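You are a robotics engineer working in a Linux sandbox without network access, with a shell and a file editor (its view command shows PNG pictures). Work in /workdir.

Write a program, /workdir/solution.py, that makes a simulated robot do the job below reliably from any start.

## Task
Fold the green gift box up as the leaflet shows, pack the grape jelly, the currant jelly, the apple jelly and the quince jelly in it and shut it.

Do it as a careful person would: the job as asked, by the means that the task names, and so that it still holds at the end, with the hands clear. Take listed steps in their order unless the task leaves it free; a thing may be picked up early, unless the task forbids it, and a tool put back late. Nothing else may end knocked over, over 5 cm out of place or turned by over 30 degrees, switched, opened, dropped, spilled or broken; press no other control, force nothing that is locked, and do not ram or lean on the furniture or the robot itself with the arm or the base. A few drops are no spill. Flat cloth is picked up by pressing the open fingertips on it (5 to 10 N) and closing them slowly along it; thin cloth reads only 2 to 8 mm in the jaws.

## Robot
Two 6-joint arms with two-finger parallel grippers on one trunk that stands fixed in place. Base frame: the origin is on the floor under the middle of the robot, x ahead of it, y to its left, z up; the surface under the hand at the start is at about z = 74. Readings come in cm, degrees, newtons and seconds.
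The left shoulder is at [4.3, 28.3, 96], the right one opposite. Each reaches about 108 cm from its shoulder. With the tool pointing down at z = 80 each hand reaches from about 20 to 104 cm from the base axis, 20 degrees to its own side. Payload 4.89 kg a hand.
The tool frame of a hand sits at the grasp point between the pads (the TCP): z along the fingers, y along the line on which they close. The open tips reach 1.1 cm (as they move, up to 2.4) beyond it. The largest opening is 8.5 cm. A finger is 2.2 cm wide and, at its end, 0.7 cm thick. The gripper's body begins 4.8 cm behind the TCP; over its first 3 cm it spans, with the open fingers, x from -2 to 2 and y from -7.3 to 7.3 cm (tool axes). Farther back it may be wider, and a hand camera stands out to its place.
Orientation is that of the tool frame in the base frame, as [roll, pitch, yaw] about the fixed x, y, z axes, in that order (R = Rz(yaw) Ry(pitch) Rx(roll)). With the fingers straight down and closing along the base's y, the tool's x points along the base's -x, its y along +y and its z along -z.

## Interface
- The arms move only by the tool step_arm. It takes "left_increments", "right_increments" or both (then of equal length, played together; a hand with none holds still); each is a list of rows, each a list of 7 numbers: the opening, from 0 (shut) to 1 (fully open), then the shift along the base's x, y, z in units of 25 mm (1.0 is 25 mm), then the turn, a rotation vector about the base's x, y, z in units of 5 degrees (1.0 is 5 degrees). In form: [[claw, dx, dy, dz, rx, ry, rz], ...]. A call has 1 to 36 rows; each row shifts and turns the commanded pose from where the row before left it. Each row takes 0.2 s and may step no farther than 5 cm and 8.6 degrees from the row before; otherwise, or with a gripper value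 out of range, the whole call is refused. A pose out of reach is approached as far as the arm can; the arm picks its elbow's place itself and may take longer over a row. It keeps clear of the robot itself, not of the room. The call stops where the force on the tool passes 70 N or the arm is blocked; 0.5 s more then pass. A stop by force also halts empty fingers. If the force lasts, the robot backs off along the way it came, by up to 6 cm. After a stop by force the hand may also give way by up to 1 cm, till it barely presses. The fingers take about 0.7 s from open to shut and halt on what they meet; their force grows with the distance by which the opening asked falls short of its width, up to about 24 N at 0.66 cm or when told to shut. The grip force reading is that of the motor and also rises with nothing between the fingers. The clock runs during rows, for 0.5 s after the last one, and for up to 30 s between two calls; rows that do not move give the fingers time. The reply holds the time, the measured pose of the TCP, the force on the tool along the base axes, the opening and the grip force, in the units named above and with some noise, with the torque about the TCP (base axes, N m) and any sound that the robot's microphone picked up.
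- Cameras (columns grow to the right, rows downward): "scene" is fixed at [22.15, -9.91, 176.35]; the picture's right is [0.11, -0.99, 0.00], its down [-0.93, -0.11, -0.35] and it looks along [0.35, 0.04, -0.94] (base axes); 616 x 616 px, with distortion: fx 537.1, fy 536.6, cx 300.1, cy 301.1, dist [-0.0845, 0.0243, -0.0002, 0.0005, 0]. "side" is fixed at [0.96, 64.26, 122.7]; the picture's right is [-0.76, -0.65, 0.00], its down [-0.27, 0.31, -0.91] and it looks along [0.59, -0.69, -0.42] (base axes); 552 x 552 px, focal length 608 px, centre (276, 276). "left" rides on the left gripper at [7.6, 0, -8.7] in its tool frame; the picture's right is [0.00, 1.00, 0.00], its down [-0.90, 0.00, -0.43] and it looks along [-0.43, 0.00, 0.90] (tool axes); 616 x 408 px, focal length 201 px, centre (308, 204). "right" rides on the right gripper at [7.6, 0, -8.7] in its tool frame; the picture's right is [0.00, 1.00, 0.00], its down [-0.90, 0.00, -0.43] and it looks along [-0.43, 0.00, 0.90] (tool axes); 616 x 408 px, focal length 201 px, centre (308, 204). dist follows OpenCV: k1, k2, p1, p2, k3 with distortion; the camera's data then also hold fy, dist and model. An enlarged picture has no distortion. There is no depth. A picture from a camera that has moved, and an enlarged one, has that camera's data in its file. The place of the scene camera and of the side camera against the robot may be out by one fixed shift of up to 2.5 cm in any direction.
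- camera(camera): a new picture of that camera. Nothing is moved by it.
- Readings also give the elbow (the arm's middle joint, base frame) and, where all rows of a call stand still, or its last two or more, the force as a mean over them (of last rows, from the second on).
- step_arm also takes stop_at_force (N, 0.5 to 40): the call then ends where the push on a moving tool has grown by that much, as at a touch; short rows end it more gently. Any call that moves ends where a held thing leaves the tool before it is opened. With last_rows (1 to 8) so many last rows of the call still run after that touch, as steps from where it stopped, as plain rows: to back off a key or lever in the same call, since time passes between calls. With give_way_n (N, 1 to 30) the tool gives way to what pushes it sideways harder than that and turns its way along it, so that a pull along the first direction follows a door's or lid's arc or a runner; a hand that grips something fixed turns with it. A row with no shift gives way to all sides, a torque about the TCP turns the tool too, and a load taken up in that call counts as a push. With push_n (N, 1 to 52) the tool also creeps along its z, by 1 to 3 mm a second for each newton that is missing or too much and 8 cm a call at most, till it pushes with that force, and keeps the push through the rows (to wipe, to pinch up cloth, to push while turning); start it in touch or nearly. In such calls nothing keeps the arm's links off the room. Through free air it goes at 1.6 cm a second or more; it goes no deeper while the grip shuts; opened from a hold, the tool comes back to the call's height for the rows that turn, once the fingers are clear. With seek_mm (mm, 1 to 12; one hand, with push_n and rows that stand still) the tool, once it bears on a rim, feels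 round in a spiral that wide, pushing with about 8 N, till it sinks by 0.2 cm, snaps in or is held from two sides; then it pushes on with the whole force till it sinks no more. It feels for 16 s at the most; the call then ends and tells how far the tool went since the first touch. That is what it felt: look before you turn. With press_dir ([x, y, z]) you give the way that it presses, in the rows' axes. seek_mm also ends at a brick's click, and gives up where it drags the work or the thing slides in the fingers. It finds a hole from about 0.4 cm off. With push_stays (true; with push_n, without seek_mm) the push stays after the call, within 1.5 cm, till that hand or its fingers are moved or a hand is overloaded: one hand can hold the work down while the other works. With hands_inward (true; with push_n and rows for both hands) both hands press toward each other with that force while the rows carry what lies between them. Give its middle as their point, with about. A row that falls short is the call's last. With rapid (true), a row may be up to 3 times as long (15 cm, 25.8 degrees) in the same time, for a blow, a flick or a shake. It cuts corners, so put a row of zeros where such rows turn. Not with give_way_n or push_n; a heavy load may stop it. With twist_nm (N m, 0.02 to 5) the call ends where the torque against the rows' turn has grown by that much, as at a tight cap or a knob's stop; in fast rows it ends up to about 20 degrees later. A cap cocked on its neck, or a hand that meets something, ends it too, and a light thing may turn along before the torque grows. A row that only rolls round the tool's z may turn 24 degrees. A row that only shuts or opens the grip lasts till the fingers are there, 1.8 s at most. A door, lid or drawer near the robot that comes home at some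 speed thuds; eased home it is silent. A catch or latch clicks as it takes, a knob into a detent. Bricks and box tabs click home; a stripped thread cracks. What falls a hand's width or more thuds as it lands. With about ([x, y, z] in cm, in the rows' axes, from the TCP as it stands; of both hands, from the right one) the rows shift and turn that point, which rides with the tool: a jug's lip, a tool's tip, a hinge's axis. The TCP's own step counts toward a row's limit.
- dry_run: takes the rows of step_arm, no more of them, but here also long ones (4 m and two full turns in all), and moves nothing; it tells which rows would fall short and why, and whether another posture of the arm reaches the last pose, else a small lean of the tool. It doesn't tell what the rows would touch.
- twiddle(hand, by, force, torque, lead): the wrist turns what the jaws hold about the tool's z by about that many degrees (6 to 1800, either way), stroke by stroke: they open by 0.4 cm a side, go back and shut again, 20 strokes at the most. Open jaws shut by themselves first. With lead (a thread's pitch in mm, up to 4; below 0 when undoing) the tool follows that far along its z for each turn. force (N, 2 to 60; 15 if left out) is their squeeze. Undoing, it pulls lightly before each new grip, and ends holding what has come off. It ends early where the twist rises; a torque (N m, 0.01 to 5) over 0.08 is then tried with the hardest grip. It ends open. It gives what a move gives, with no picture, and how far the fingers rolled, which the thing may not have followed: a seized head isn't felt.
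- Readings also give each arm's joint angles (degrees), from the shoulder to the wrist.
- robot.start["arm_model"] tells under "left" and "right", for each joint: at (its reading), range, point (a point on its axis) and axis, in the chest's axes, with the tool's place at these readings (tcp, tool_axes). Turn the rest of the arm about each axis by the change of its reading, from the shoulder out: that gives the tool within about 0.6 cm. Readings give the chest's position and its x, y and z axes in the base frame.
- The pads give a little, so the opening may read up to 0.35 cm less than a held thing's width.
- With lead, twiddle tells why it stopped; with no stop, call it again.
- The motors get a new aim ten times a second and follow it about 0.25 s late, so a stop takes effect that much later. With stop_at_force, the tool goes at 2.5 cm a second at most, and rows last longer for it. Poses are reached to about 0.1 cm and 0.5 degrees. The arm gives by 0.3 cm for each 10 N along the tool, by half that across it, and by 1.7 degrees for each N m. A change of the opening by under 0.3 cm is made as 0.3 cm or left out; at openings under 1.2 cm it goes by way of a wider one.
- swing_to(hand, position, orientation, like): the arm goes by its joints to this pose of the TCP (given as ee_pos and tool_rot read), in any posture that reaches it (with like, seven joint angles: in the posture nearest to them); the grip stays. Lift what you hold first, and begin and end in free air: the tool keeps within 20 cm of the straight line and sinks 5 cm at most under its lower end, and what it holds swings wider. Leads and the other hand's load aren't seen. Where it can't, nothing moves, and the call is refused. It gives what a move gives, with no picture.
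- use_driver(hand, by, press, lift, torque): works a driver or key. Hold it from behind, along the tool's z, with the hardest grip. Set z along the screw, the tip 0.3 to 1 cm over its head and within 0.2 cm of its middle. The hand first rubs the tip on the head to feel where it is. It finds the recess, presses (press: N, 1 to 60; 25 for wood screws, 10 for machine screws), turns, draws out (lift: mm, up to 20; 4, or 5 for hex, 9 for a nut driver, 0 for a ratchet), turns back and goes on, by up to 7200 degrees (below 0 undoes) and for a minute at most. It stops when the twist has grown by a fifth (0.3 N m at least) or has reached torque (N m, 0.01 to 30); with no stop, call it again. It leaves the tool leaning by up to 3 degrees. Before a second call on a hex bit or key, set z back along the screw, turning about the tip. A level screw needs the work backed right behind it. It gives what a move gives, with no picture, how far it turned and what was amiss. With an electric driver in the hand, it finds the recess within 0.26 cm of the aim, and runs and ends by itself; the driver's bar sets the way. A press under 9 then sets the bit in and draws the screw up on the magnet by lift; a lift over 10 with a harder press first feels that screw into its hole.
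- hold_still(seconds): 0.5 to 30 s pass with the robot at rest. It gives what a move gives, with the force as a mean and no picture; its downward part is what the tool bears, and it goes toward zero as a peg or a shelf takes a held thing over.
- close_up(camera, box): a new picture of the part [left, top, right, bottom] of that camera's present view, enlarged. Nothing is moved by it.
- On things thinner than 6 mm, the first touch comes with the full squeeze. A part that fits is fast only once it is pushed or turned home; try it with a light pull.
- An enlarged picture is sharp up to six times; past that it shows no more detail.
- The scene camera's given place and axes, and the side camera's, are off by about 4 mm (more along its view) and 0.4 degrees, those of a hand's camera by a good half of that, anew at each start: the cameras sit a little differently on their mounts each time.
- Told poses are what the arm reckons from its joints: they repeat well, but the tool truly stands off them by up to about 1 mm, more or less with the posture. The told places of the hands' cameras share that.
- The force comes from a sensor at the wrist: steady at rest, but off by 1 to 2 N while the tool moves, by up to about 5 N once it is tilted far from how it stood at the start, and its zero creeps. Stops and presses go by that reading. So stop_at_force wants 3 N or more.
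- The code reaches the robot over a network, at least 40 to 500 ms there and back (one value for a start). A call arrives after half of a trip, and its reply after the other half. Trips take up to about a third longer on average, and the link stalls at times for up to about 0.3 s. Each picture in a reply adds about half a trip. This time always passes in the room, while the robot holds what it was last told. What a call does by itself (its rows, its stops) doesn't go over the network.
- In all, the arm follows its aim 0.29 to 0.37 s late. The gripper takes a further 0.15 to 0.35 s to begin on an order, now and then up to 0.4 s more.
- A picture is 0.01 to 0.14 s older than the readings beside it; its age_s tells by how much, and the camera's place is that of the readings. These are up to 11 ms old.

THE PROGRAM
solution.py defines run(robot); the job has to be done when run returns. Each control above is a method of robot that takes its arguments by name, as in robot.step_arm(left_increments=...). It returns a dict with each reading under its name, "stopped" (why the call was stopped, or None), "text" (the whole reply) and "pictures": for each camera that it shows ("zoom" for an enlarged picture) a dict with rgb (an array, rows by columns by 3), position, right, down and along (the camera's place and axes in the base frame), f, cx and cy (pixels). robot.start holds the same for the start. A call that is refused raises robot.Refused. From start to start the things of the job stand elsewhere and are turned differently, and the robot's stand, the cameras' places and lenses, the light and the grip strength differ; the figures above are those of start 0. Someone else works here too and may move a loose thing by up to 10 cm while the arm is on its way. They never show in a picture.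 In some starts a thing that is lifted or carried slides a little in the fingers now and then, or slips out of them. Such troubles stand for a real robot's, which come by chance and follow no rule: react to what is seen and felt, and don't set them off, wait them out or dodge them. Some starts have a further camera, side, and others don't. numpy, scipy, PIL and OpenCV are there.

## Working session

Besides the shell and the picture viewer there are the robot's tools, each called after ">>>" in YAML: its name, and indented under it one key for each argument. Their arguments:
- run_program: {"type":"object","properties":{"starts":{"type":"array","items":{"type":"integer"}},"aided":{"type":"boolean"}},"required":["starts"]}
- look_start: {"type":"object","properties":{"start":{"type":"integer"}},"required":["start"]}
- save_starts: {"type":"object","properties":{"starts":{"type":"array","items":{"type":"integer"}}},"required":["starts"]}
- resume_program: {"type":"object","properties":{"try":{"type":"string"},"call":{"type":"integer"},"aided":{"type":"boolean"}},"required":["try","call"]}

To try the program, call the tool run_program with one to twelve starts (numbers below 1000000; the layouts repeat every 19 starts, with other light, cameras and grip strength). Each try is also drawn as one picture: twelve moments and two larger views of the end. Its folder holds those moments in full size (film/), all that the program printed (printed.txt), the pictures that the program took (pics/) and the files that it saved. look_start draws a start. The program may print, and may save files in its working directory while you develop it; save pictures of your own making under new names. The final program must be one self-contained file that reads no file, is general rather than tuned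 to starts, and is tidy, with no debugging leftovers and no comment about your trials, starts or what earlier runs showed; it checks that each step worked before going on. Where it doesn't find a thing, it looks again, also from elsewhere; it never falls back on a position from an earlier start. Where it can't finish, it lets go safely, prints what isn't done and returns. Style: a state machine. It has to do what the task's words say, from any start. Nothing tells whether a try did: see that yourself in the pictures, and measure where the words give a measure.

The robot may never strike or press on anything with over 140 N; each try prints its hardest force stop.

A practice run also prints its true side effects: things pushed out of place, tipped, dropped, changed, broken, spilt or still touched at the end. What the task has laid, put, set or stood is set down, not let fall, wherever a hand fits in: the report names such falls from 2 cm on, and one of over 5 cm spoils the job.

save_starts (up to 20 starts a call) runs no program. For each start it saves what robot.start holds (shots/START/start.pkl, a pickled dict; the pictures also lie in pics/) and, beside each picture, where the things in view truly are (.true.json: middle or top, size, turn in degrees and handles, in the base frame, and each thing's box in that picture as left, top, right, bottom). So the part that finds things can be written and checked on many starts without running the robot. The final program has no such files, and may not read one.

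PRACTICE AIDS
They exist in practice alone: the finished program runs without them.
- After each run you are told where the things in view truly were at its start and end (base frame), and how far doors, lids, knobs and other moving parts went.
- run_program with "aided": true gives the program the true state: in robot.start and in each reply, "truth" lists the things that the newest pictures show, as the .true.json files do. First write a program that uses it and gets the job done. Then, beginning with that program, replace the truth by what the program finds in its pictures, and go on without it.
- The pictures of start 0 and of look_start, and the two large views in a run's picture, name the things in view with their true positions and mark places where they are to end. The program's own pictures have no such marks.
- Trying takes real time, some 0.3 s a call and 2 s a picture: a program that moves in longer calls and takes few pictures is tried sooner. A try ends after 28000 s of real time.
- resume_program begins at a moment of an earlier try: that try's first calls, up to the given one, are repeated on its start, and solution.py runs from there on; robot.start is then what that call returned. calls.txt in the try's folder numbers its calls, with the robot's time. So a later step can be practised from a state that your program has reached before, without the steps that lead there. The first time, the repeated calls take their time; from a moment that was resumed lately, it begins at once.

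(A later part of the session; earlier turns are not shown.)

>>> run_program:
  starts: [38,42,44,46,48,50,55,56]
  aided: true

```text
start 38: the program ran to its end; ended at 724 s after 342 calls; force stops 0; side effects: none; picture: runs/036_start38/film.png
truly, at the start (base frame, cm): green gift box middle [54.8, 1.7, 74.1], turned 154.0 degrees; grape jelly middle [50.4, 34.8, 76.0], turned 120.0 degrees; green gift box inside top [54.8, 1.5, 74.3], turned 154.0 degrees; currant jelly middle [63.9, -32.9, 76.0], turned -128.0 degrees; apple jelly middle [69.8, 30.4, 76.0], turned 148.0 degrees; quince jelly middle [53.1, -34.9, 76.0], turned 53.0 degrees; green gift box right front ear middle [49.2, 15.6, 74.1], turned to -0.0 degrees (shut 90.0, open 0.0); green gift box left lid wing middle [55.3, -20.5, 74.1], turned to 0.0 degrees (shut 90.0, open 0.0); green gift box inner wall middle [61.7, 15.8, 74.1], turned to -0.0 degrees (shut 90.0, open 0.0); green gift box wall top middle [60.5, 13.3, 74.1], turned to -0.0 degrees (shut 90.0, open 0.0); green gift box front wall middle [59.2, 10.7, 74.1], turned to -0.0 degrees (shut 90.0, open 0.0); yellow round brick middle [54.6, -50.6, 75.2], turned -86.0 degrees; green gift box left back ear middle [60.6, -12.1, 74.1], turned to 0.0 degrees (shut 90.0, open 0.0); red two-by-four building plate middle [61.3, -51.9, 74.5], turned -90.0 degrees; green gift box right side middle [44.8, 6.6, 74.1], turned to -0.0 degrees (shut 90.0, open 0.0); green gift box lid flap middle [42.4, -23.8, 74.1], turned to 0.0 degrees (shut 90.0, open 0.0)
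truly, at the end (base frame, cm): green gift box middle [60.1, 11.2, 74.1], turned -177.0 degrees; grape jelly middle [63.5, 13.3, 76.3], turned 34.0 degrees; green gift box inside top [60.1, 11.0, 74.3], turned -177.0 degrees; currant jelly middle [63.7, 7.8, 76.3], turned 145.0 degrees; apple jelly middle [56.9, 13.0, 76.3], turned 94.0 degrees; quince jelly middle [56.9, 7.4, 76.3], turned -33.0 degrees; green gift box wall top middle [59.7, 18.3, 79.3], turned to 88.4 degrees (shut 90.0, open 0.0); green gift box front wall middle [59.7, 18.6, 76.7], turned to 89.4 degrees (shut 90.0, open 0.0); green gift box inner wall middle [59.7, 17.9, 76.8], turned to 90.8 degrees (shut 90.0, open 0.0); green gift box left front ear middle [65.4, 18.6, 76.7], turned to 89.6 degrees (shut 90.0, open 0.0); green gift box lid flap middle [59.8, 17.5, 76.8], turned to 86.0 degrees (shut 90.0, open 0.0); green gift box right front ear middle [54.0, 18.0, 76.7], turned to 89.6 degrees (shut 90.0, open 0.0); green gift box back wall middle [60.6, 3.7, 76.7], turned to 87.6 degrees (shut 90.0, open 0.0); green gift box right back ear middle [54.8, 3.8, 76.7], turned to 89.5 degrees (shut 90.0, open 0.0); green gift box left back ear middle [66.3, 4.5, 76.7], turned to 89.6 degrees (shut 90.0, open 0.0); green gift box lid middle [60.2, 10.5, 79.1], turned to 93.8 degrees (shut 90.0, open 0.0)
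truly, parts that move: green gift box right front ear turns from 90 (shut) to 0 (open) degrees: -0 at the start, -73.4 to 147.4 on the way, 89.6 at the end; green gift box left lid wing turns from 90 (shut) to 0 (open) degrees: 0 at the start, 0 to 159 on the way, 94.2 at the end; green gift box inner wall turns from 90 (shut) to 0 (open) degrees: -0 at the start, -0 to 109 on the way, 90.8 at the end; green gift box wall top turns from 90 (shut) to 0 (open) degrees: -0 at the start, -0 to 98.2 on the way, 88.4 at the end; green gift box front wall turns from 90 (shut) to 0 (open) degrees: -0 at the start, -0 to 90.5 on the way, 89.4 at the end; green gift box left back ear turns from 90 (shut) to 0 (open) degrees: 0 at the start, -68 to 153.7 on the way, 89.6 at the end; green gift box right side turns from 90 (shut) to 0 (open) degrees: -0 at the start, -0 to 159.3 on the way, 90 at the end; green gift box lid flap turns from 90 (shut) to 0 (open) degrees: 0 at the start, 0 to 106.6 on the way, 86 at the end
The box is folded, packed and shut.

start 42: the program ran to its end; ended at 715 s after 301 calls; force stops 0; side effects: jelly apple is still touched; picture: runs/036_start42/film.png
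truly, at the start (base frame, cm): green gift box middle [69.5, -13.5, 74.1], turned -11.0 degrees; grape jelly middle [61.7, 17.0, 76.0], turned 111.0 degrees; green gift box inside top [69.5, -13.3, 74.3], turned -11.0 degrees; currant jelly middle [76.5, -46.6, 76.0], turned -105.0 degrees; apple jelly middle [79.6, 21.9, 76.0], turned -89.0 degrees; quince jelly middle [84.6, -35.2, 76.0], turned 51.0 degrees; green gift box inner wall middle [66.6, -28.9, 74.1], turned to -0.0 degrees (shut 90.0, open 0.0); green gift box left lid wing middle [63.2, 7.8, 74.1], turned to 0.0 degrees (shut 90.0, open 0.0); green gift box wall top middle [67.1, -26.1, 74.1], turned to -0.0 degrees (shut 90.0, open 0.0); green gift box left front ear middle [56.6, -21.2, 74.1], turned to -0.0 degrees (shut 90.0, open 0.0); green gift box left back ear middle [60.4, -1.6, 74.1], turned to 0.0 degrees (shut 90.0, open 0.0); green gift box front wall middle [67.6, -23.3, 74.1], turned to -0.0 degrees (shut 90.0, open 0.0); yellow round brick middle [64.6, -55.6, 75.2], turned -86.0 degrees; black two-by-four brick middle [58.3, -57.1, 75.2], turned 93.0 degrees; green gift box lid middle [73.1, 5.6, 74.1], turned to 0.0 degrees (shut 90.0, open 0.0); green gift box left side middle [58.5, -11.4, 74.1], turned to -0.0 degrees (shut 90.0, open 0.0)
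truly, at the end (base frame, cm): green gift box middle [67.7, -20.0, 74.1], turned -1.0 degrees; grape jelly middle [71.0, -16.4, 76.3], turned -159.0 degrees; green gift box inside top [67.7, -19.9, 74.3], turned -1.0 degrees; currant jelly middle [71.1, -22.1, 76.3], turned -15.0 degrees; apple jelly middle [79.5, -11.7, 91.8], turned -90.0 degrees; quince jelly middle [84.6, -35.2, 76.0], turned 51.0 degrees; green gift box right lid wing middle [76.1, -3.8, 82.8], turned to 92.3 degrees (shut 90.0, open 0.0); green gift box right back ear middle [73.6, -13.0, 76.7], turned to 88.8 degrees (shut 90.0, open 0.0); green gift box right side middle [76.3, -20.2, 76.7], turned to 90.5 degrees (shut 90.0, open 0.0); green gift box lid middle [68.0, -2.8, 81.1], turned to -0.0 degrees (shut 90.0, open 0.0); green gift box lid flap middle [68.1, 2.9, 87.1], turned to 53.6 degrees (shut 90.0, open 0.0); green gift box back wall middle [67.8, -10.5, 75.6], turned to 35.1 degrees (shut 90.0, open 0.0); yellow round brick middle [64.6, -55.6, 75.2], turned -86.0 degrees; green gift box right front ear middle [73.2, -27.2, 76.7], turned to 89.6 degrees (shut 90.0, open 0.0); green gift box left lid wing middle [59.9, -3.5, 82.8], turned to 94.2 degrees (shut 90.0, open 0.0); red two-by-four building plate middle [71.3, -56.9, 74.5], turned -90.0 degrees
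truly, parts that move: green gift box inner wall turns from 90 (shut) to 0 (open) degrees: -0 at the start, -0 to 109 on the way, 91.2 at the end; green gift box left lid wing turns from 90 (shut) to 0 (open) degrees: 0 at the start, 0 to 158.5 on the way, 94.2 at the end; green gift box wall top turns from 90 (shut) to 0 (open) degrees: -0 at the start, -0 to 98.3 on the way, 88 at the end; green gift box left front ear turns from 90 (shut) to 0 (open) degrees: -0 at the start, -71.9 to 146.3 on the way, 89.6 at the end; green gift box left back ear turns from 90 (shut) to 0 (open) degrees: 0 at the start, -71.8 to 152 on the way, 89.3 at the end; green gift box front wall turns from 90 (shut) to 0 (open) degrees: -0 at the start, -0 to 90.5 on the way, 89.4 at the end; green gift box lid turns from 90 (shut) to 0 (open) degrees: 0 at the start, -0.3 to 11.2 on the way, -0 at the end; green gift box left side turns from 90 (shut) to 0 (open) degrees: -0 at the start, -0 to 158.8 on the way, 90 at the end
pack the apple jelly: the move was stopped: out of reach
pack the apple jelly: the move was stopped: out of reach
pack the apple jelly: the move was stopped: out of reach
pack the apple jelly: the move was stopped: out of reach
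pack the apple jelly: the move was stopped: out of reach
pack the apple jelly: the move was stopped: out of reach
withdrawing: the move was stopped: out of reach
Not done: pack the apple jelly, pack the quince jelly, check the contents, shut the lid

start 44: the program ran to its end; ended at 704 s after 354 calls; force stops 0; side effects: none; picture: runs/036_start44/film.png
truly, at the start (base frame, cm): green gift box middle [63.9, 1.7, 74.1], turned -169.0 degrees; grape jelly middle [59.6, 31.8, 76.0], turned 16.0 degrees; green gift box inside top [63.9, 1.6, 74.3], turned -169.0 degrees; currant jelly middle [54.8, -32.3, 76.0], turned -116.0 degrees; apple jelly middle [82.9, 32.1, 76.0], turned 86.0 degrees; quince jelly middle [77.7, -35.2, 76.0], turned 25.0 degrees; green gift box right lid wing middle [57.5, -19.5, 74.1], turned to 0.0 degrees (shut 90.0, open 0.0); green gift box lid flap middle [69.0, -26.2, 74.1], turned to 0.0 degrees (shut 90.0, open 0.0); green gift box inner wall middle [61.0, 17.2, 74.1], turned to -0.0 degrees (shut 90.0, open 0.0); green gift box lid middle [67.4, -17.4, 74.1], turned to 0.0 degrees (shut 90.0, open 0.0); green gift box right back ear middle [54.7, -10.1, 74.1], turned to 0.0 degrees (shut 90.0, open 0.0); green gift box wall top middle [61.5, 14.4, 74.1], turned to -0.0 degrees (shut 90.0, open 0.0); green gift box front wall middle [62.0, 11.5, 74.1], turned to -0.0 degrees (shut 90.0, open 0.0); green gift box back wall middle [65.7, -8.1, 74.1], turned to -0.0 degrees (shut 90.0, open 0.0); green gift box right front ear middle [51.0, 9.5, 74.1], turned to -0.0 degrees (shut 90.0, open 0.0); green gift box left front ear middle [73.0, 13.6, 74.1], turned to -0.0 degrees (shut 90.0, open 0.0)
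truly, at the end (base frame, cm): green gift box middle [68.2, 9.3, 74.1], turned 166.0 degrees; grape jelly middle [71.8, 10.1, 76.3], turned -89.0 degrees; green gift box inside top [68.1, 9.1, 74.3], turned 166.0 degrees; currant jelly middle [70.5, 5.2, 76.3], turned 139.0 degrees; apple jelly middle [65.2, 11.9, 76.3], turned -19.0 degrees; quince jelly middle [64.0, 6.8, 76.3], turned -80.0 degrees; green gift box wall top middle [69.9, 16.2, 79.3], turned to 85.6 degrees (shut 90.0, open 0.0); green gift box right front ear middle [64.4, 17.6, 76.7], turned to 89.6 degrees (shut 90.0, open 0.0); green gift box front wall middle [70.0, 16.5, 76.7], turned to 89.5 degrees (shut 90.0, open 0.0); green gift box lid flap middle [69.7, 15.4, 77.3], turned to 87.7 degrees (shut 90.0, open 0.0); green gift box inner wall middle [69.8, 15.8, 76.8], turned to 93.6 degrees (shut 90.0, open 0.0); green gift box left back ear middle [72.0, 1.0, 76.7], turned to 89.5 degrees (shut 90.0, open 0.0); green gift box back wall middle [66.3, 2.0, 76.7], turned to 87.5 degrees (shut 90.0, open 0.0); green gift box left front ear middle [75.4, 14.8, 76.7], turned to 89.6 degrees (shut 90.0, open 0.0); leaflet middle [93.9, -7.4, 87.3], turned -105.0 degrees; green gift box right back ear middle [60.8, 3.9, 76.7], turned to 89.5 degrees (shut 90.0, open 0.0)
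truly, parts that move: green gift box right lid wing turns from 90 (shut) to 0 (open) degrees: 0 at the start, 0 to 156.7 on the way, 92.7 at the end; green gift box lid flap turns from 90 (shut) to 0 (open) degrees: 0 at the start, 0 to 106.6 on the way, 87.7 at the end; green gift box inner wall turns from 90 (shut) to 0 (open) degrees: -0 at the start, -0 to 109.3 on the way, 93.6 at the end; green gift box lid turns from 90 (shut) to 0 (open) degrees: 0 at the start, -0.4 to 91.9 on the way, 91.9 at the end; green gift box right back ear turns from 90 (shut) to 0 (open) degrees: 0 at the start, -73.1 to 152.3 on the way, 89.5 at the end; green gift box wall top turns from 90 (shut) to 0 (open) degrees: -0 at the start, -0 to 98.2 on the way, 85.6 at the end; green gift box front wall turns from 90 (shut) to 0 (open) degrees: -0 at the start, -0 to 90.5 on the way, 89.5 at the end; green gift box back wall turns from 90 (shut) to 0 (open) degrees: -0 at the start, -0.1 to 90.5 on the way, 87.5 at the end
The box is folded, packed and shut.

start 46: the program ran to its end; ended at 796 s after 374 calls; force stops 0; side effects: none; picture: runs/036_start46/film.png
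truly, at the start (base frame, cm): green gift box middle [68.6, 10.6, 74.1], turned 157.0 degrees; grape jelly middle [69.8, 33.8, 76.0], turned 170.0 degrees; green gift box inside top [68.5, 10.4, 74.3], turned 157.0 degrees; currant jelly middle [69.2, -35.4, 76.0], turned 105.0 degrees; apple jelly middle [87.3, 27.2, 76.0], turned -77.0 degrees; quince jelly middle [76.2, -31.2, 76.0], turned 119.0 degrees; green gift box lid flap middle [57.5, -15.6, 74.1], turned to 0.0 degrees (shut 90.0, open 0.0); green gift box lid middle [61.0, -7.4, 74.1], turned to 0.0 degrees (shut 90.0, open 0.0); green gift box right lid wing middle [51.6, -3.7, 74.1], turned to 0.0 degrees (shut 90.0, open 0.0); green gift box right front ear middle [62.1, 24.1, 74.1], turned to -0.0 degrees (shut 90.0, open 0.0); green gift box right side middle [58.2, 14.9, 74.1], turned to -0.0 degrees (shut 90.0, open 0.0); green gift box left lid wing middle [70.2, -11.6, 74.1], turned to 0.0 degrees (shut 90.0, open 0.0); green gift box right back ear middle [54.4, 5.8, 74.1], turned to 0.0 degrees (shut 90.0, open 0.0); green gift box back wall middle [64.7, 1.4, 74.1], turned to -0.0 degrees (shut 90.0, open 0.0); green gift box front wall middle [72.5, 19.7, 74.1], turned to -0.0 degrees (shut 90.0, open 0.0); green gift box wall top middle [73.6, 22.4, 74.1], turned to -0.0 degrees (shut 90.0, open 0.0)
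truly, at the end (base frame, cm): green gift box middle [65.0, 9.2, 74.1], turned -172.0 degrees; grape jelly middle [68.0, 11.5, 76.3], turned 88.0 degrees; green gift box inside top [65.1, 9.0, 74.3], turned -172.0 degrees; currant jelly middle [68.9, 6.1, 76.3], turned 21.0 degrees; apple jelly middle [61.3, 10.5, 76.3], turned -159.0 degrees; quince jelly middle [62.3, 5.1, 76.3], turned 38.0 degrees; green gift box wall top middle [64.1, 16.2, 79.3], turned to 86.6 degrees (shut 90.0, open 0.0); green gift box front wall middle [64.0, 16.6, 76.7], turned to 89.4 degrees (shut 90.0, open 0.0); green gift box left front ear middle [69.7, 17.0, 76.7], turned to 89.6 degrees (shut 90.0, open 0.0); green gift box inner wall middle [64.1, 15.8, 76.8], turned to 92.6 degrees (shut 90.0, open 0.0); green gift box lid flap middle [64.2, 15.4, 77.0], turned to 86.6 degrees (shut 90.0, open 0.0); green gift box back wall middle [66.1, 1.7, 76.7], turned to 87.6 degrees (shut 90.0, open 0.0); green gift box right back ear middle [60.3, 1.4, 76.7], turned to 89.5 degrees (shut 90.0, open 0.0); green gift box right front ear middle [58.4, 15.4, 76.7], turned to 89.6 degrees (shut 90.0, open 0.0); green gift box left back ear middle [71.7, 3.0, 76.7], turned to 89.5 degrees (shut 90.0, open 0.0); green gift box lid middle [65.1, 8.5, 79.2], turned to 93.1 degrees (shut 90.0, open 0.0)
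truly, parts that move: green gift box lid flap turns from 90 (shut) to 0 (open) degrees: 0 at the start, 0 to 106.9 on the way, 86.6 at the end; green gift box lid turns from 90 (shut) to 0 (open) degrees: 0 at the start, -0.3 to 93.1 on the way, 93.1 at the end; green gift box right lid wing turns from 90 (shut) to 0 (open) degrees: 0 at the start, 0 to 157.9 on the way, 93.6 at the end; green gift box right front ear turns from 90 (shut) to 0 (open) degrees: -0 at the start, -74.7 to 152.4 on the way, 89.6 at the end; green gift box right side turns from 90 (shut) to 0 (open) degrees: -0 at the start, -0 to 159.7 on the way, 90 at the end; green gift box left lid wing turns from 90 (shut) to 0 (open) degrees: 0 at the start, 0 to 159.3 on the way, 94.3 at the end; green gift box right back ear turns from 90 (shut) to 0 (open) degrees: 0 at the start, -74.6 to 152 on the way, 89.5 at the end; green gift box back wall turns from 90 (shut) to 0 (open) degrees: -0 at the start, -0 to 90.5 on the way, 87.6 at the end
The box is folded, packed and shut.

start 48: the program ran to its end; ended at 720 s after 362 calls; force stops 0; side effects: none; picture: runs/036_start48/film.png
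truly, at the start (base frame, cm): green gift box middle [68.7, 1.5, 74.1], turned 148.0 degrees; grape jelly middle [58.2, 20.0, 76.0], turned 27.0 degrees; green gift box inside top [68.6, 1.4, 74.3], turned 148.0 degrees; currant jelly middle [58.3, -40.8, 76.0], turned 47.0 degrees; apple jelly middle [74.7, 27.9, 76.0], turned -176.0 degrees; quince jelly middle [92.3, -27.9, 76.0], turned 124.0 degrees; green gift box right front ear middle [64.6, 16.0, 74.1], turned to -0.0 degrees (shut 90.0, open 0.0); green gift box left lid wing middle [66.7, -20.6, 74.1], turned to 0.0 degrees (shut 90.0, open 0.0); green gift box lid middle [58.3, -14.9, 74.1], turned to -0.0 degrees (shut 90.0, open 0.0); green gift box lid flap middle [53.5, -22.5, 74.1], turned to 0.0 degrees (shut 90.0, open 0.0); green gift box inner wall middle [77.2, 14.8, 74.1], turned to -0.0 degrees (shut 90.0, open 0.0); green gift box wall top middle [75.6, 12.4, 74.1], turned to -0.0 degrees (shut 90.0, open 0.0); green gift box left back ear middle [72.9, -12.9, 74.1], turned to 0.0 degrees (shut 90.0, open 0.0); green gift box back wall middle [63.4, -6.9, 74.1], turned to -0.0 degrees (shut 90.0, open 0.0); green gift box front wall middle [74.1, 9.9, 74.1], turned to -0.0 degrees (shut 90.0, open 0.0); green gift box right lid wing middle [49.6, -9.7, 74.1], turned to 0.0 degrees (shut 90.0, open 0.0)
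truly, at the end (base frame, cm): green gift box middle [70.7, 2.2, 74.1], turned 179.0 degrees; grape jelly middle [74.2, 3.9, 76.3], turned -65.0 degrees; green gift box inside top [70.7, 2.0, 74.3], turned 179.0 degrees; currant jelly middle [73.9, -1.6, 76.3], turned 1.0 degrees; apple jelly middle [67.5, 4.1, 76.3], turned 93.0 degrees; quince jelly middle [67.3, -1.3, 76.3], turned 33.0 degrees; green gift box wall top middle [70.9, 9.3, 79.3], turned to 88.3 degrees (shut 90.0, open 0.0); green gift box back wall middle [70.6, -5.3, 76.7], turned to 87.6 degrees (shut 90.0, open 0.0); green gift box front wall middle [70.9, 9.6, 76.7], turned to 89.4 degrees (shut 90.0, open 0.0); green gift box inner wall middle [70.9, 8.9, 76.8], turned to 90.9 degrees (shut 90.0, open 0.0); green gift box right front ear middle [65.2, 9.4, 76.7], turned to 89.6 degrees (shut 90.0, open 0.0); green gift box lid flap middle [70.9, 8.5, 77.0], turned to 86.8 degrees (shut 90.0, open 0.0); green gift box right back ear middle [64.8, -4.8, 76.7], turned to 89.5 degrees (shut 90.0, open 0.0); green gift box left back ear middle [76.3, -5.0, 76.7], turned to 89.5 degrees (shut 90.0, open 0.0); green gift box left front ear middle [76.6, 9.2, 76.7], turned to 89.6 degrees (shut 90.0, open 0.0); green gift box lid middle [70.7, 1.5, 79.2], turned to 92.9 degrees (shut 90.0, open 0.0)
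truly, parts that move: green gift box right front ear turns from 90 (shut) to 0 (open) degrees: -0 at the start, -74.3 to 150.8 on the way, 89.6 at the end; green gift box left lid wing turns from 90 (shut) to 0 (open) degrees: 0 at the start, 0 to 157.3 on the way, 93.1 at the end; green gift box lid turns from 90 (shut) to 0 (open) degrees: -0 at the start, -0.4 to 92.9 on the way, 92.9 at the end; green gift box lid flap turns from 90 (shut) to 0 (open) degrees: 0 at the start, 0 to 106.9 on the way, 86.8 at the end; green gift box inner wall turns from 90 (shut) to 0 (open) degrees: -0 at the start, -0 to 108.9 on the way, 90.9 at the end; green gift box wall top turns from 90 (shut) to 0 (open) degrees: -0 at the start, -0 to 98.3 on the way, 88.3 at the end; green gift box left back ear turns from 90 (shut) to 0 (open) degrees: 0 at the start, -68 to 150.4 on the way, 89.5 at the end; green gift box back wall turns from 90 (shut) to 0 (open) degrees: -0 at the start, -0 to 90.5 on the way, 87.6 at the end
The box is folded, packed and shut.

start 50: the program ran to its end; ended at 612 s after 323 calls; force stops 0; side effects: jelly grape is still touched; picture: runs/036_start50/film.png
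truly, at the start (base frame, cm): green gift box middle [74.2, -6.1, 74.1], turned 8.0 degrees; grape jelly middle [81.2, 25.9, 76.0], turned -105.0 degrees; green gift box inside top [74.2, -6.0, 74.3], turned 8.0 degrees; currant jelly middle [68.2, -37.3, 76.0], turned -137.0 degrees; apple jelly middle [88.8, 22.6, 76.0], turned -45.0 degrees; quince jelly middle [87.4, -46.5, 76.0], turned -60.0 degrees; green gift box left lid wing middle [61.4, 12.0, 74.1], turned to 0.0 degrees (shut 90.0, open 0.0); green gift box left front ear middle [64.5, -17.6, 74.1], turned to -0.0 degrees (shut 90.0, open 0.0); green gift box lid middle [71.5, 13.1, 74.1], turned to 0.0 degrees (shut 90.0, open 0.0); green gift box lid flap middle [70.2, 22.0, 74.1], turned to 0.0 degrees (shut 90.0, open 0.0); green gift box left back ear middle [61.7, 2.1, 74.1], turned to 0.0 degrees (shut 90.0, open 0.0); green gift box back wall middle [72.8, 3.8, 74.1], turned to -0.0 degrees (shut 90.0, open 0.0); green gift box inner wall middle [76.4, -21.7, 74.1], turned to -0.0 degrees (shut 90.0, open 0.0); green gift box left side middle [63.1, -7.7, 74.1], turned to -0.0 degrees (shut 90.0, open 0.0); green gift box wall top middle [76.0, -18.9, 74.1], turned to -0.0 degrees (shut 90.0, open 0.0); green gift box right lid wing middle [81.5, 14.8, 74.1], turned to 0.0 degrees (shut 90.0, open 0.0)
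truly, at the end (base frame, cm): green gift box middle [78.7, -8.9, 74.1], turned 6.0 degrees; grape jelly middle [89.1, 5.2, 91.8], turned -99.0 degrees; green gift box inside top [78.7, -8.7, 74.3], turned 6.0 degrees; currant jelly middle [68.2, -37.3, 76.0], turned -137.0 degrees; apple jelly middle [88.8, 22.6, 76.0], turned -45.0 degrees; quince jelly middle [87.4, -46.5, 76.0], turned -60.0 degrees; green gift box right lid wing middle [85.1, 8.3, 82.7], turned to 92.7 degrees (shut 90.0, open 0.0); green gift box lid flap middle [76.4, 14.1, 87.0], turned to 52.5 degrees (shut 90.0, open 0.0); green gift box lid middle [77.0, 8.3, 81.0], turned to -0.0 degrees (shut 90.0, open 0.0); green gift box right back ear middle [83.7, -1.2, 76.7], turned to 88.1 degrees (shut 90.0, open 0.0); green gift box right side middle [87.3, -8.0, 76.7], turned to 90.5 degrees (shut 90.0, open 0.0); green gift box back wall middle [77.8, 0.6, 75.6], turned to 34.6 degrees (shut 90.0, open 0.0); green gift box left lid wing middle [69.0, 6.7, 82.7], turned to 92.3 degrees (shut 90.0, open 0.0); green gift box left back ear middle [72.2, -2.4, 76.7], turned to 88.6 degrees (shut 90.0, open 0.0); green gift box right front ear middle [85.1, -15.4, 76.7], turned to 89.6 degrees (shut 90.0, open 0.0); green gift box wall top middle [79.4, -15.9, 79.3], turned to 88.6 degrees (shut 90.0, open 0.0)
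truly, parts that move: green gift box left lid wing turns from 90 (shut) to 0 (open) degrees: 0 at the start, 0 to 155.9 on the way, 92.3 at the end; green gift box left front ear turns from 90 (shut) to 0 (open) degrees: -0 at the start, -73.8 to 151.8 on the way, 89.6 at the end; green gift box lid turns from 90 (shut) to 0 (open) degrees: 0 at the start, -0.3 to 11.1 on the way, -0 at the end; green gift box lid flap turns from 90 (shut) to 0 (open) degrees: 0 at the start, 0 to 95.9 on the way, 52.5 at the end; green gift box left back ear turns from 90 (shut) to 0 (open) degrees: 0 at the start, -73.8 to 151.2 on the way, 88.6 at the end; green gift box back wall turns from 90 (shut) to 0 (open) degrees: -0 at the start, -0 to 85.9 on the way, 34.6 at the end; green gift box inner wall turns from 90 (shut) to 0 (open) degrees: -0 at the start, -0 to 108.7 on the way, 90.6 at the end; green gift box left side turns from 90 (shut) to 0 (open) degrees: -0 at the start, -0 to 159.4 on the way, 90.2 at the end
pack the grape jelly: the move was stopped: out of reach
pack the grape jelly: the move was stopped: out of reach
pack the grape jelly: the move was stopped: out of reach
pack the grape jelly: the move was stopped: out of reach
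pack the grape jelly: the move was stopped: out of reach
pack the grape jelly: the move was stopped: out of reach
withdrawing: the move was stopped: out of reach
Not done: pack the grape jelly, pack the currant jelly, pack the apple jelly, pack the quince jelly, check the contents, shut the lid

start 55: the program ran to its end; ended at 732 s after 359 calls; force stops 0; side effects: none; picture: runs/036_start55/film.png
truly, at the start (base frame, cm): green gift box middle [65.4, -2.4, 74.1], turned 35.0 degrees; grape jelly middle [56.8, 30.1, 76.0], turned 155.0 degrees; green gift box inside top [65.3, -2.3, 74.3], turned 35.0 degrees; currant jelly middle [86.1, -38.5, 76.0], turned -12.0 degrees; apple jelly middle [76.1, 29.6, 76.0], turned 178.0 degrees; quince jelly middle [66.0, -38.2, 76.0], turned 179.0 degrees; green gift box left front ear middle [61.9, -17.1, 74.1], turned to -0.0 degrees (shut 90.0, open 0.0); green gift box right lid wing middle [62.4, 19.5, 74.1], turned to 0.0 degrees (shut 90.0, open 0.0); green gift box right back ear middle [68.9, 12.1, 74.1], turned to 0.0 degrees (shut 90.0, open 0.0); green gift box inner wall middle [74.4, -15.3, 74.1], turned to -0.0 degrees (shut 90.0, open 0.0); green gift box left side middle [56.2, -8.9, 74.1], turned to 0.0 degrees (shut 90.0, open 0.0); green gift box wall top middle [72.8, -13.0, 74.1], turned to -0.0 degrees (shut 90.0, open 0.0); green gift box front wall middle [71.1, -10.6, 74.1], turned to -0.0 degrees (shut 90.0, open 0.0); yellow round brick middle [59.5, -50.7, 75.2], turned -86.0 degrees; green gift box lid flap middle [49.1, 20.8, 74.1], turned to 0.0 degrees (shut 90.0, open 0.0); green gift box lid middle [54.3, 13.5, 74.1], turned to -0.0 degrees (shut 90.0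, open 0.0)
truly, at the end (base frame, cm): green gift box middle [65.6, -7.5, 74.1], turned 1.0 degrees; grape jelly middle [68.9, -3.7, 76.3], turned -114.0 degrees; green gift box inside top [65.6, -7.4, 74.3], turned 1.0 degrees; currant jelly middle [69.1, -9.4, 76.3], turned 109.0 degrees; apple jelly middle [62.3, -4.1, 76.3], turned -91.0 degrees; quince jelly middle [62.4, -9.3, 76.3], turned -90.0 degrees; yellow round brick middle [59.5, -50.7, 75.2], turned -86.0 degrees; green gift box wall top middle [65.8, -14.6, 79.3], turned to 89.2 degrees (shut 90.0, open 0.0); red two-by-four building plate middle [66.3, -52.0, 74.5], turned -90.0 degrees; green gift box back wall middle [65.4, 0.0, 76.7], turned to 87.5 degrees (shut 90.0, open 0.0); green gift box front wall middle [65.8, -15.0, 76.7], turned to 89.4 degrees (shut 90.0, open 0.0); green gift box inner wall middle [65.7, -14.3, 76.7], turned to 90.0 degrees (shut 90.0, open 0.0); green gift box lid flap middle [65.7, -13.8, 77.3], turned to 87.6 degrees (shut 90.0, open 0.0); green gift box left front ear middle [60.0, -14.8, 76.7], turned to 89.6 degrees (shut 90.0, open 0.0); green gift box right back ear middle [71.2, -0.3, 76.7], turned to 89.5 degrees (shut 90.0, open 0.0); green gift box right front ear middle [71.5, -14.5, 76.7], turned to 89.6 degrees (shut 90.0, open 0.0)
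truly, parts that move: green gift box left front ear turns from 90 (shut) to 0 (open) degrees: -0 at the start, -71.9 to 150.9 on the way, 89.6 at the end; green gift box right lid wing turns from 90 (shut) to 0 (open) degrees: 0 at the start, 0 to 156.1 on the way, 92.4 at the end; green gift box right back ear turns from 90 (shut) to 0 (open) degrees: 0 at the start, -68.1 to 149.8 on the way, 89.5 at the end; green gift box inner wall turns from 90 (shut) to 0 (open) degrees: -0 at the start, -0 to 108.9 on the way, 90 at the end; green gift box left side turns from 90 (shut) to 0 (open) degrees: 0 at the start, 0 to 158.8 on the way, 90 at the end; green gift box wall top turns from 90 (shut) to 0 (open) degrees: -0 at the start, -0 to 98.1 on the way, 89.2 at the end; green gift box front wall turns from 90 (shut) to 0 (open) degrees: -0 at the start, -0 to 90.5 on the way, 89.4 at the end; green gift box lid flap turns from 90 (shut) to 0 (open) degrees: 0 at the start, 0 to 107 on the way, 87.6 at the end
The box is folded, packed and shut.

start 56: the program ran to its end; ended at 654 s after 320 calls; force stops 0; side effects: jelly apple is still touched; picture: runs/036_start56/film.png
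truly, at the start (base frame, cm): green gift box middle [72.9, -10.2, 74.1], turned 48.0 degrees; grape jelly middle [57.2, 24.2, 76.0], turned 24.0 degrees; green gift box inside top [72.8, -10.1, 74.3], turned 48.0 degrees; currant jelly middle [58.4, -41.7, 76.0], turned 116.0 degrees; apple jelly middle [75.4, 17.8, 76.0], turned -58.0 degrees; quince jelly middle [88.2, -51.6, 76.0], turned -115.0 degrees; green gift box lid flap middle [51.9, 8.9, 74.1], turned to 0.0 degrees (shut 90.0, open 0.0); green gift box right lid wing middle [65.1, 10.5, 74.1], turned to 0.0 degrees (shut 90.0, open 0.0); green gift box lid middle [58.5, 2.8, 74.1], turned to -0.0 degrees (shut 90.0, open 0.0); green gift box left front ear middle [72.8, -25.3, 74.1], turned to -0.0 degrees (shut 90.0, open 0.0); green gift box left side middle [65.4, -18.5, 74.1], turned to 0.0 degrees (shut 90.0, open 0.0); green gift box left lid wing middle [51.5, -4.5, 74.1], turned to 0.0 degrees (shut 90.0, open 0.0); green gift box left back ear middle [58.0, -11.9, 74.1], turned to 0.0 degrees (shut 90.0, open 0.0); green gift box right back ear middle [73.1, 4.7, 74.1], turned to 0.0 degrees (shut 90.0, open 0.0); green gift box back wall middle [65.5, -3.5, 74.1], turned to -0.0 degrees (shut 90.0, open 0.0); green gift box front wall middle [80.3, -16.9, 74.1], turned to -0.0 degrees (shut 90.0, open 0.0)
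truly, at the end (base frame, cm): green gift box middle [66.9, -22.3, 74.1], turned -2.0 degrees; grape jelly middle [70.4, -18.8, 76.3], turned 112.0 degrees; green gift box inside top [67.0, -22.1, 74.3], turned -2.0 degrees; currant jelly middle [70.4, -24.2, 76.3], turned -156.0 degrees; apple jelly middle [78.9, -12.4, 92.0], turned -59.0 degrees; quince jelly middle [88.2, -51.6, 76.0], turned -115.0 degrees; green gift box right lid wing middle [75.4, -6.0, 82.7], turned to 95.5 degrees (shut 90.0, open 0.0); green gift box right back ear middle [72.9, -15.3, 76.7], turned to 88.3 degrees (shut 90.0, open 0.0); green gift box lid middle [67.4, -5.0, 81.0], turned to -0.1 degrees (shut 90.0, open 0.0); green gift box lid flap middle [67.6, 0.8, 87.0], turned to 53.5 degrees (shut 90.0, open 0.0); green gift box right side middle [75.6, -22.5, 76.7], turned to 90.5 degrees (shut 90.0, open 0.0); green gift box back wall middle [67.2, -12.8, 75.6], turned to 34.6 degrees (shut 90.0, open 0.0); green gift box left lid wing middle [59.4, -5.6, 82.7], turned to 94.4 degrees (shut 90.0, open 0.0); yellow round brick middle [64.5, -60.7, 75.2], turned -86.0 degrees; green gift box left back ear middle [61.4, -15.0, 76.7], turned to 88.6 degrees (shut 90.0, open 0.0); green gift box right front ear middle [72.4, -29.5, 76.7], turned to 89.6 degrees (shut 90.0, open 0.0)
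truly, parts that move: green gift box lid flap turns from 90 (shut) to 0 (open) degrees: 0 at the start, 0 to 97.6 on the way, 53.5 at the end; green gift box right lid wing turns from 90 (shut) to 0 (open) degrees: 0 at the start, 0 to 161.1 on the way, 95.5 at the end; green gift box lid turns from 90 (shut) to 0 (open) degrees: -0 at the start, -0.3 to 11.2 on the way, -0.1 at the end; green gift box left front ear turns from 90 (shut) to 0 (open) degrees: -0 at the start, -72.9 to 150 on the way, 89.6 at the end; green gift box left side turns from 90 (shut) to 0 (open) degrees: 0 at the start, 0 to 159.1 on the way, 90 at the end; green gift box left lid wing turns from 90 (shut) to 0 (open) degrees: 0 at the start, 0 to 159.2 on the way, 94.4 at the end; green gift box left back ear turns from 90 (shut) to 0 (open) degrees: 0 at the start, -72.8 to 151.1 on the way, 88.6 at the end; green gift box right back ear turns from 90 (shut) to 0 (open) degrees: 0 at the start, -62.2 to 150.2 on the way, 88.3 at the end
pack the apple jelly: the move was stopped: out of reach
pack the apple jelly: the move was stopped: out of reach
pack the apple jelly: the move was stopped: out of reach
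pack the apple jelly: the move was stopped: out of reach
pack the apple jelly: the move was stopped: out of reach
pack the apple jelly: the move was stopped: out of reach
withdrawing: the move was stopped: out of reach
Not done: pack the apple jelly, pack the quince jelly, check the contents, shut the lid
```

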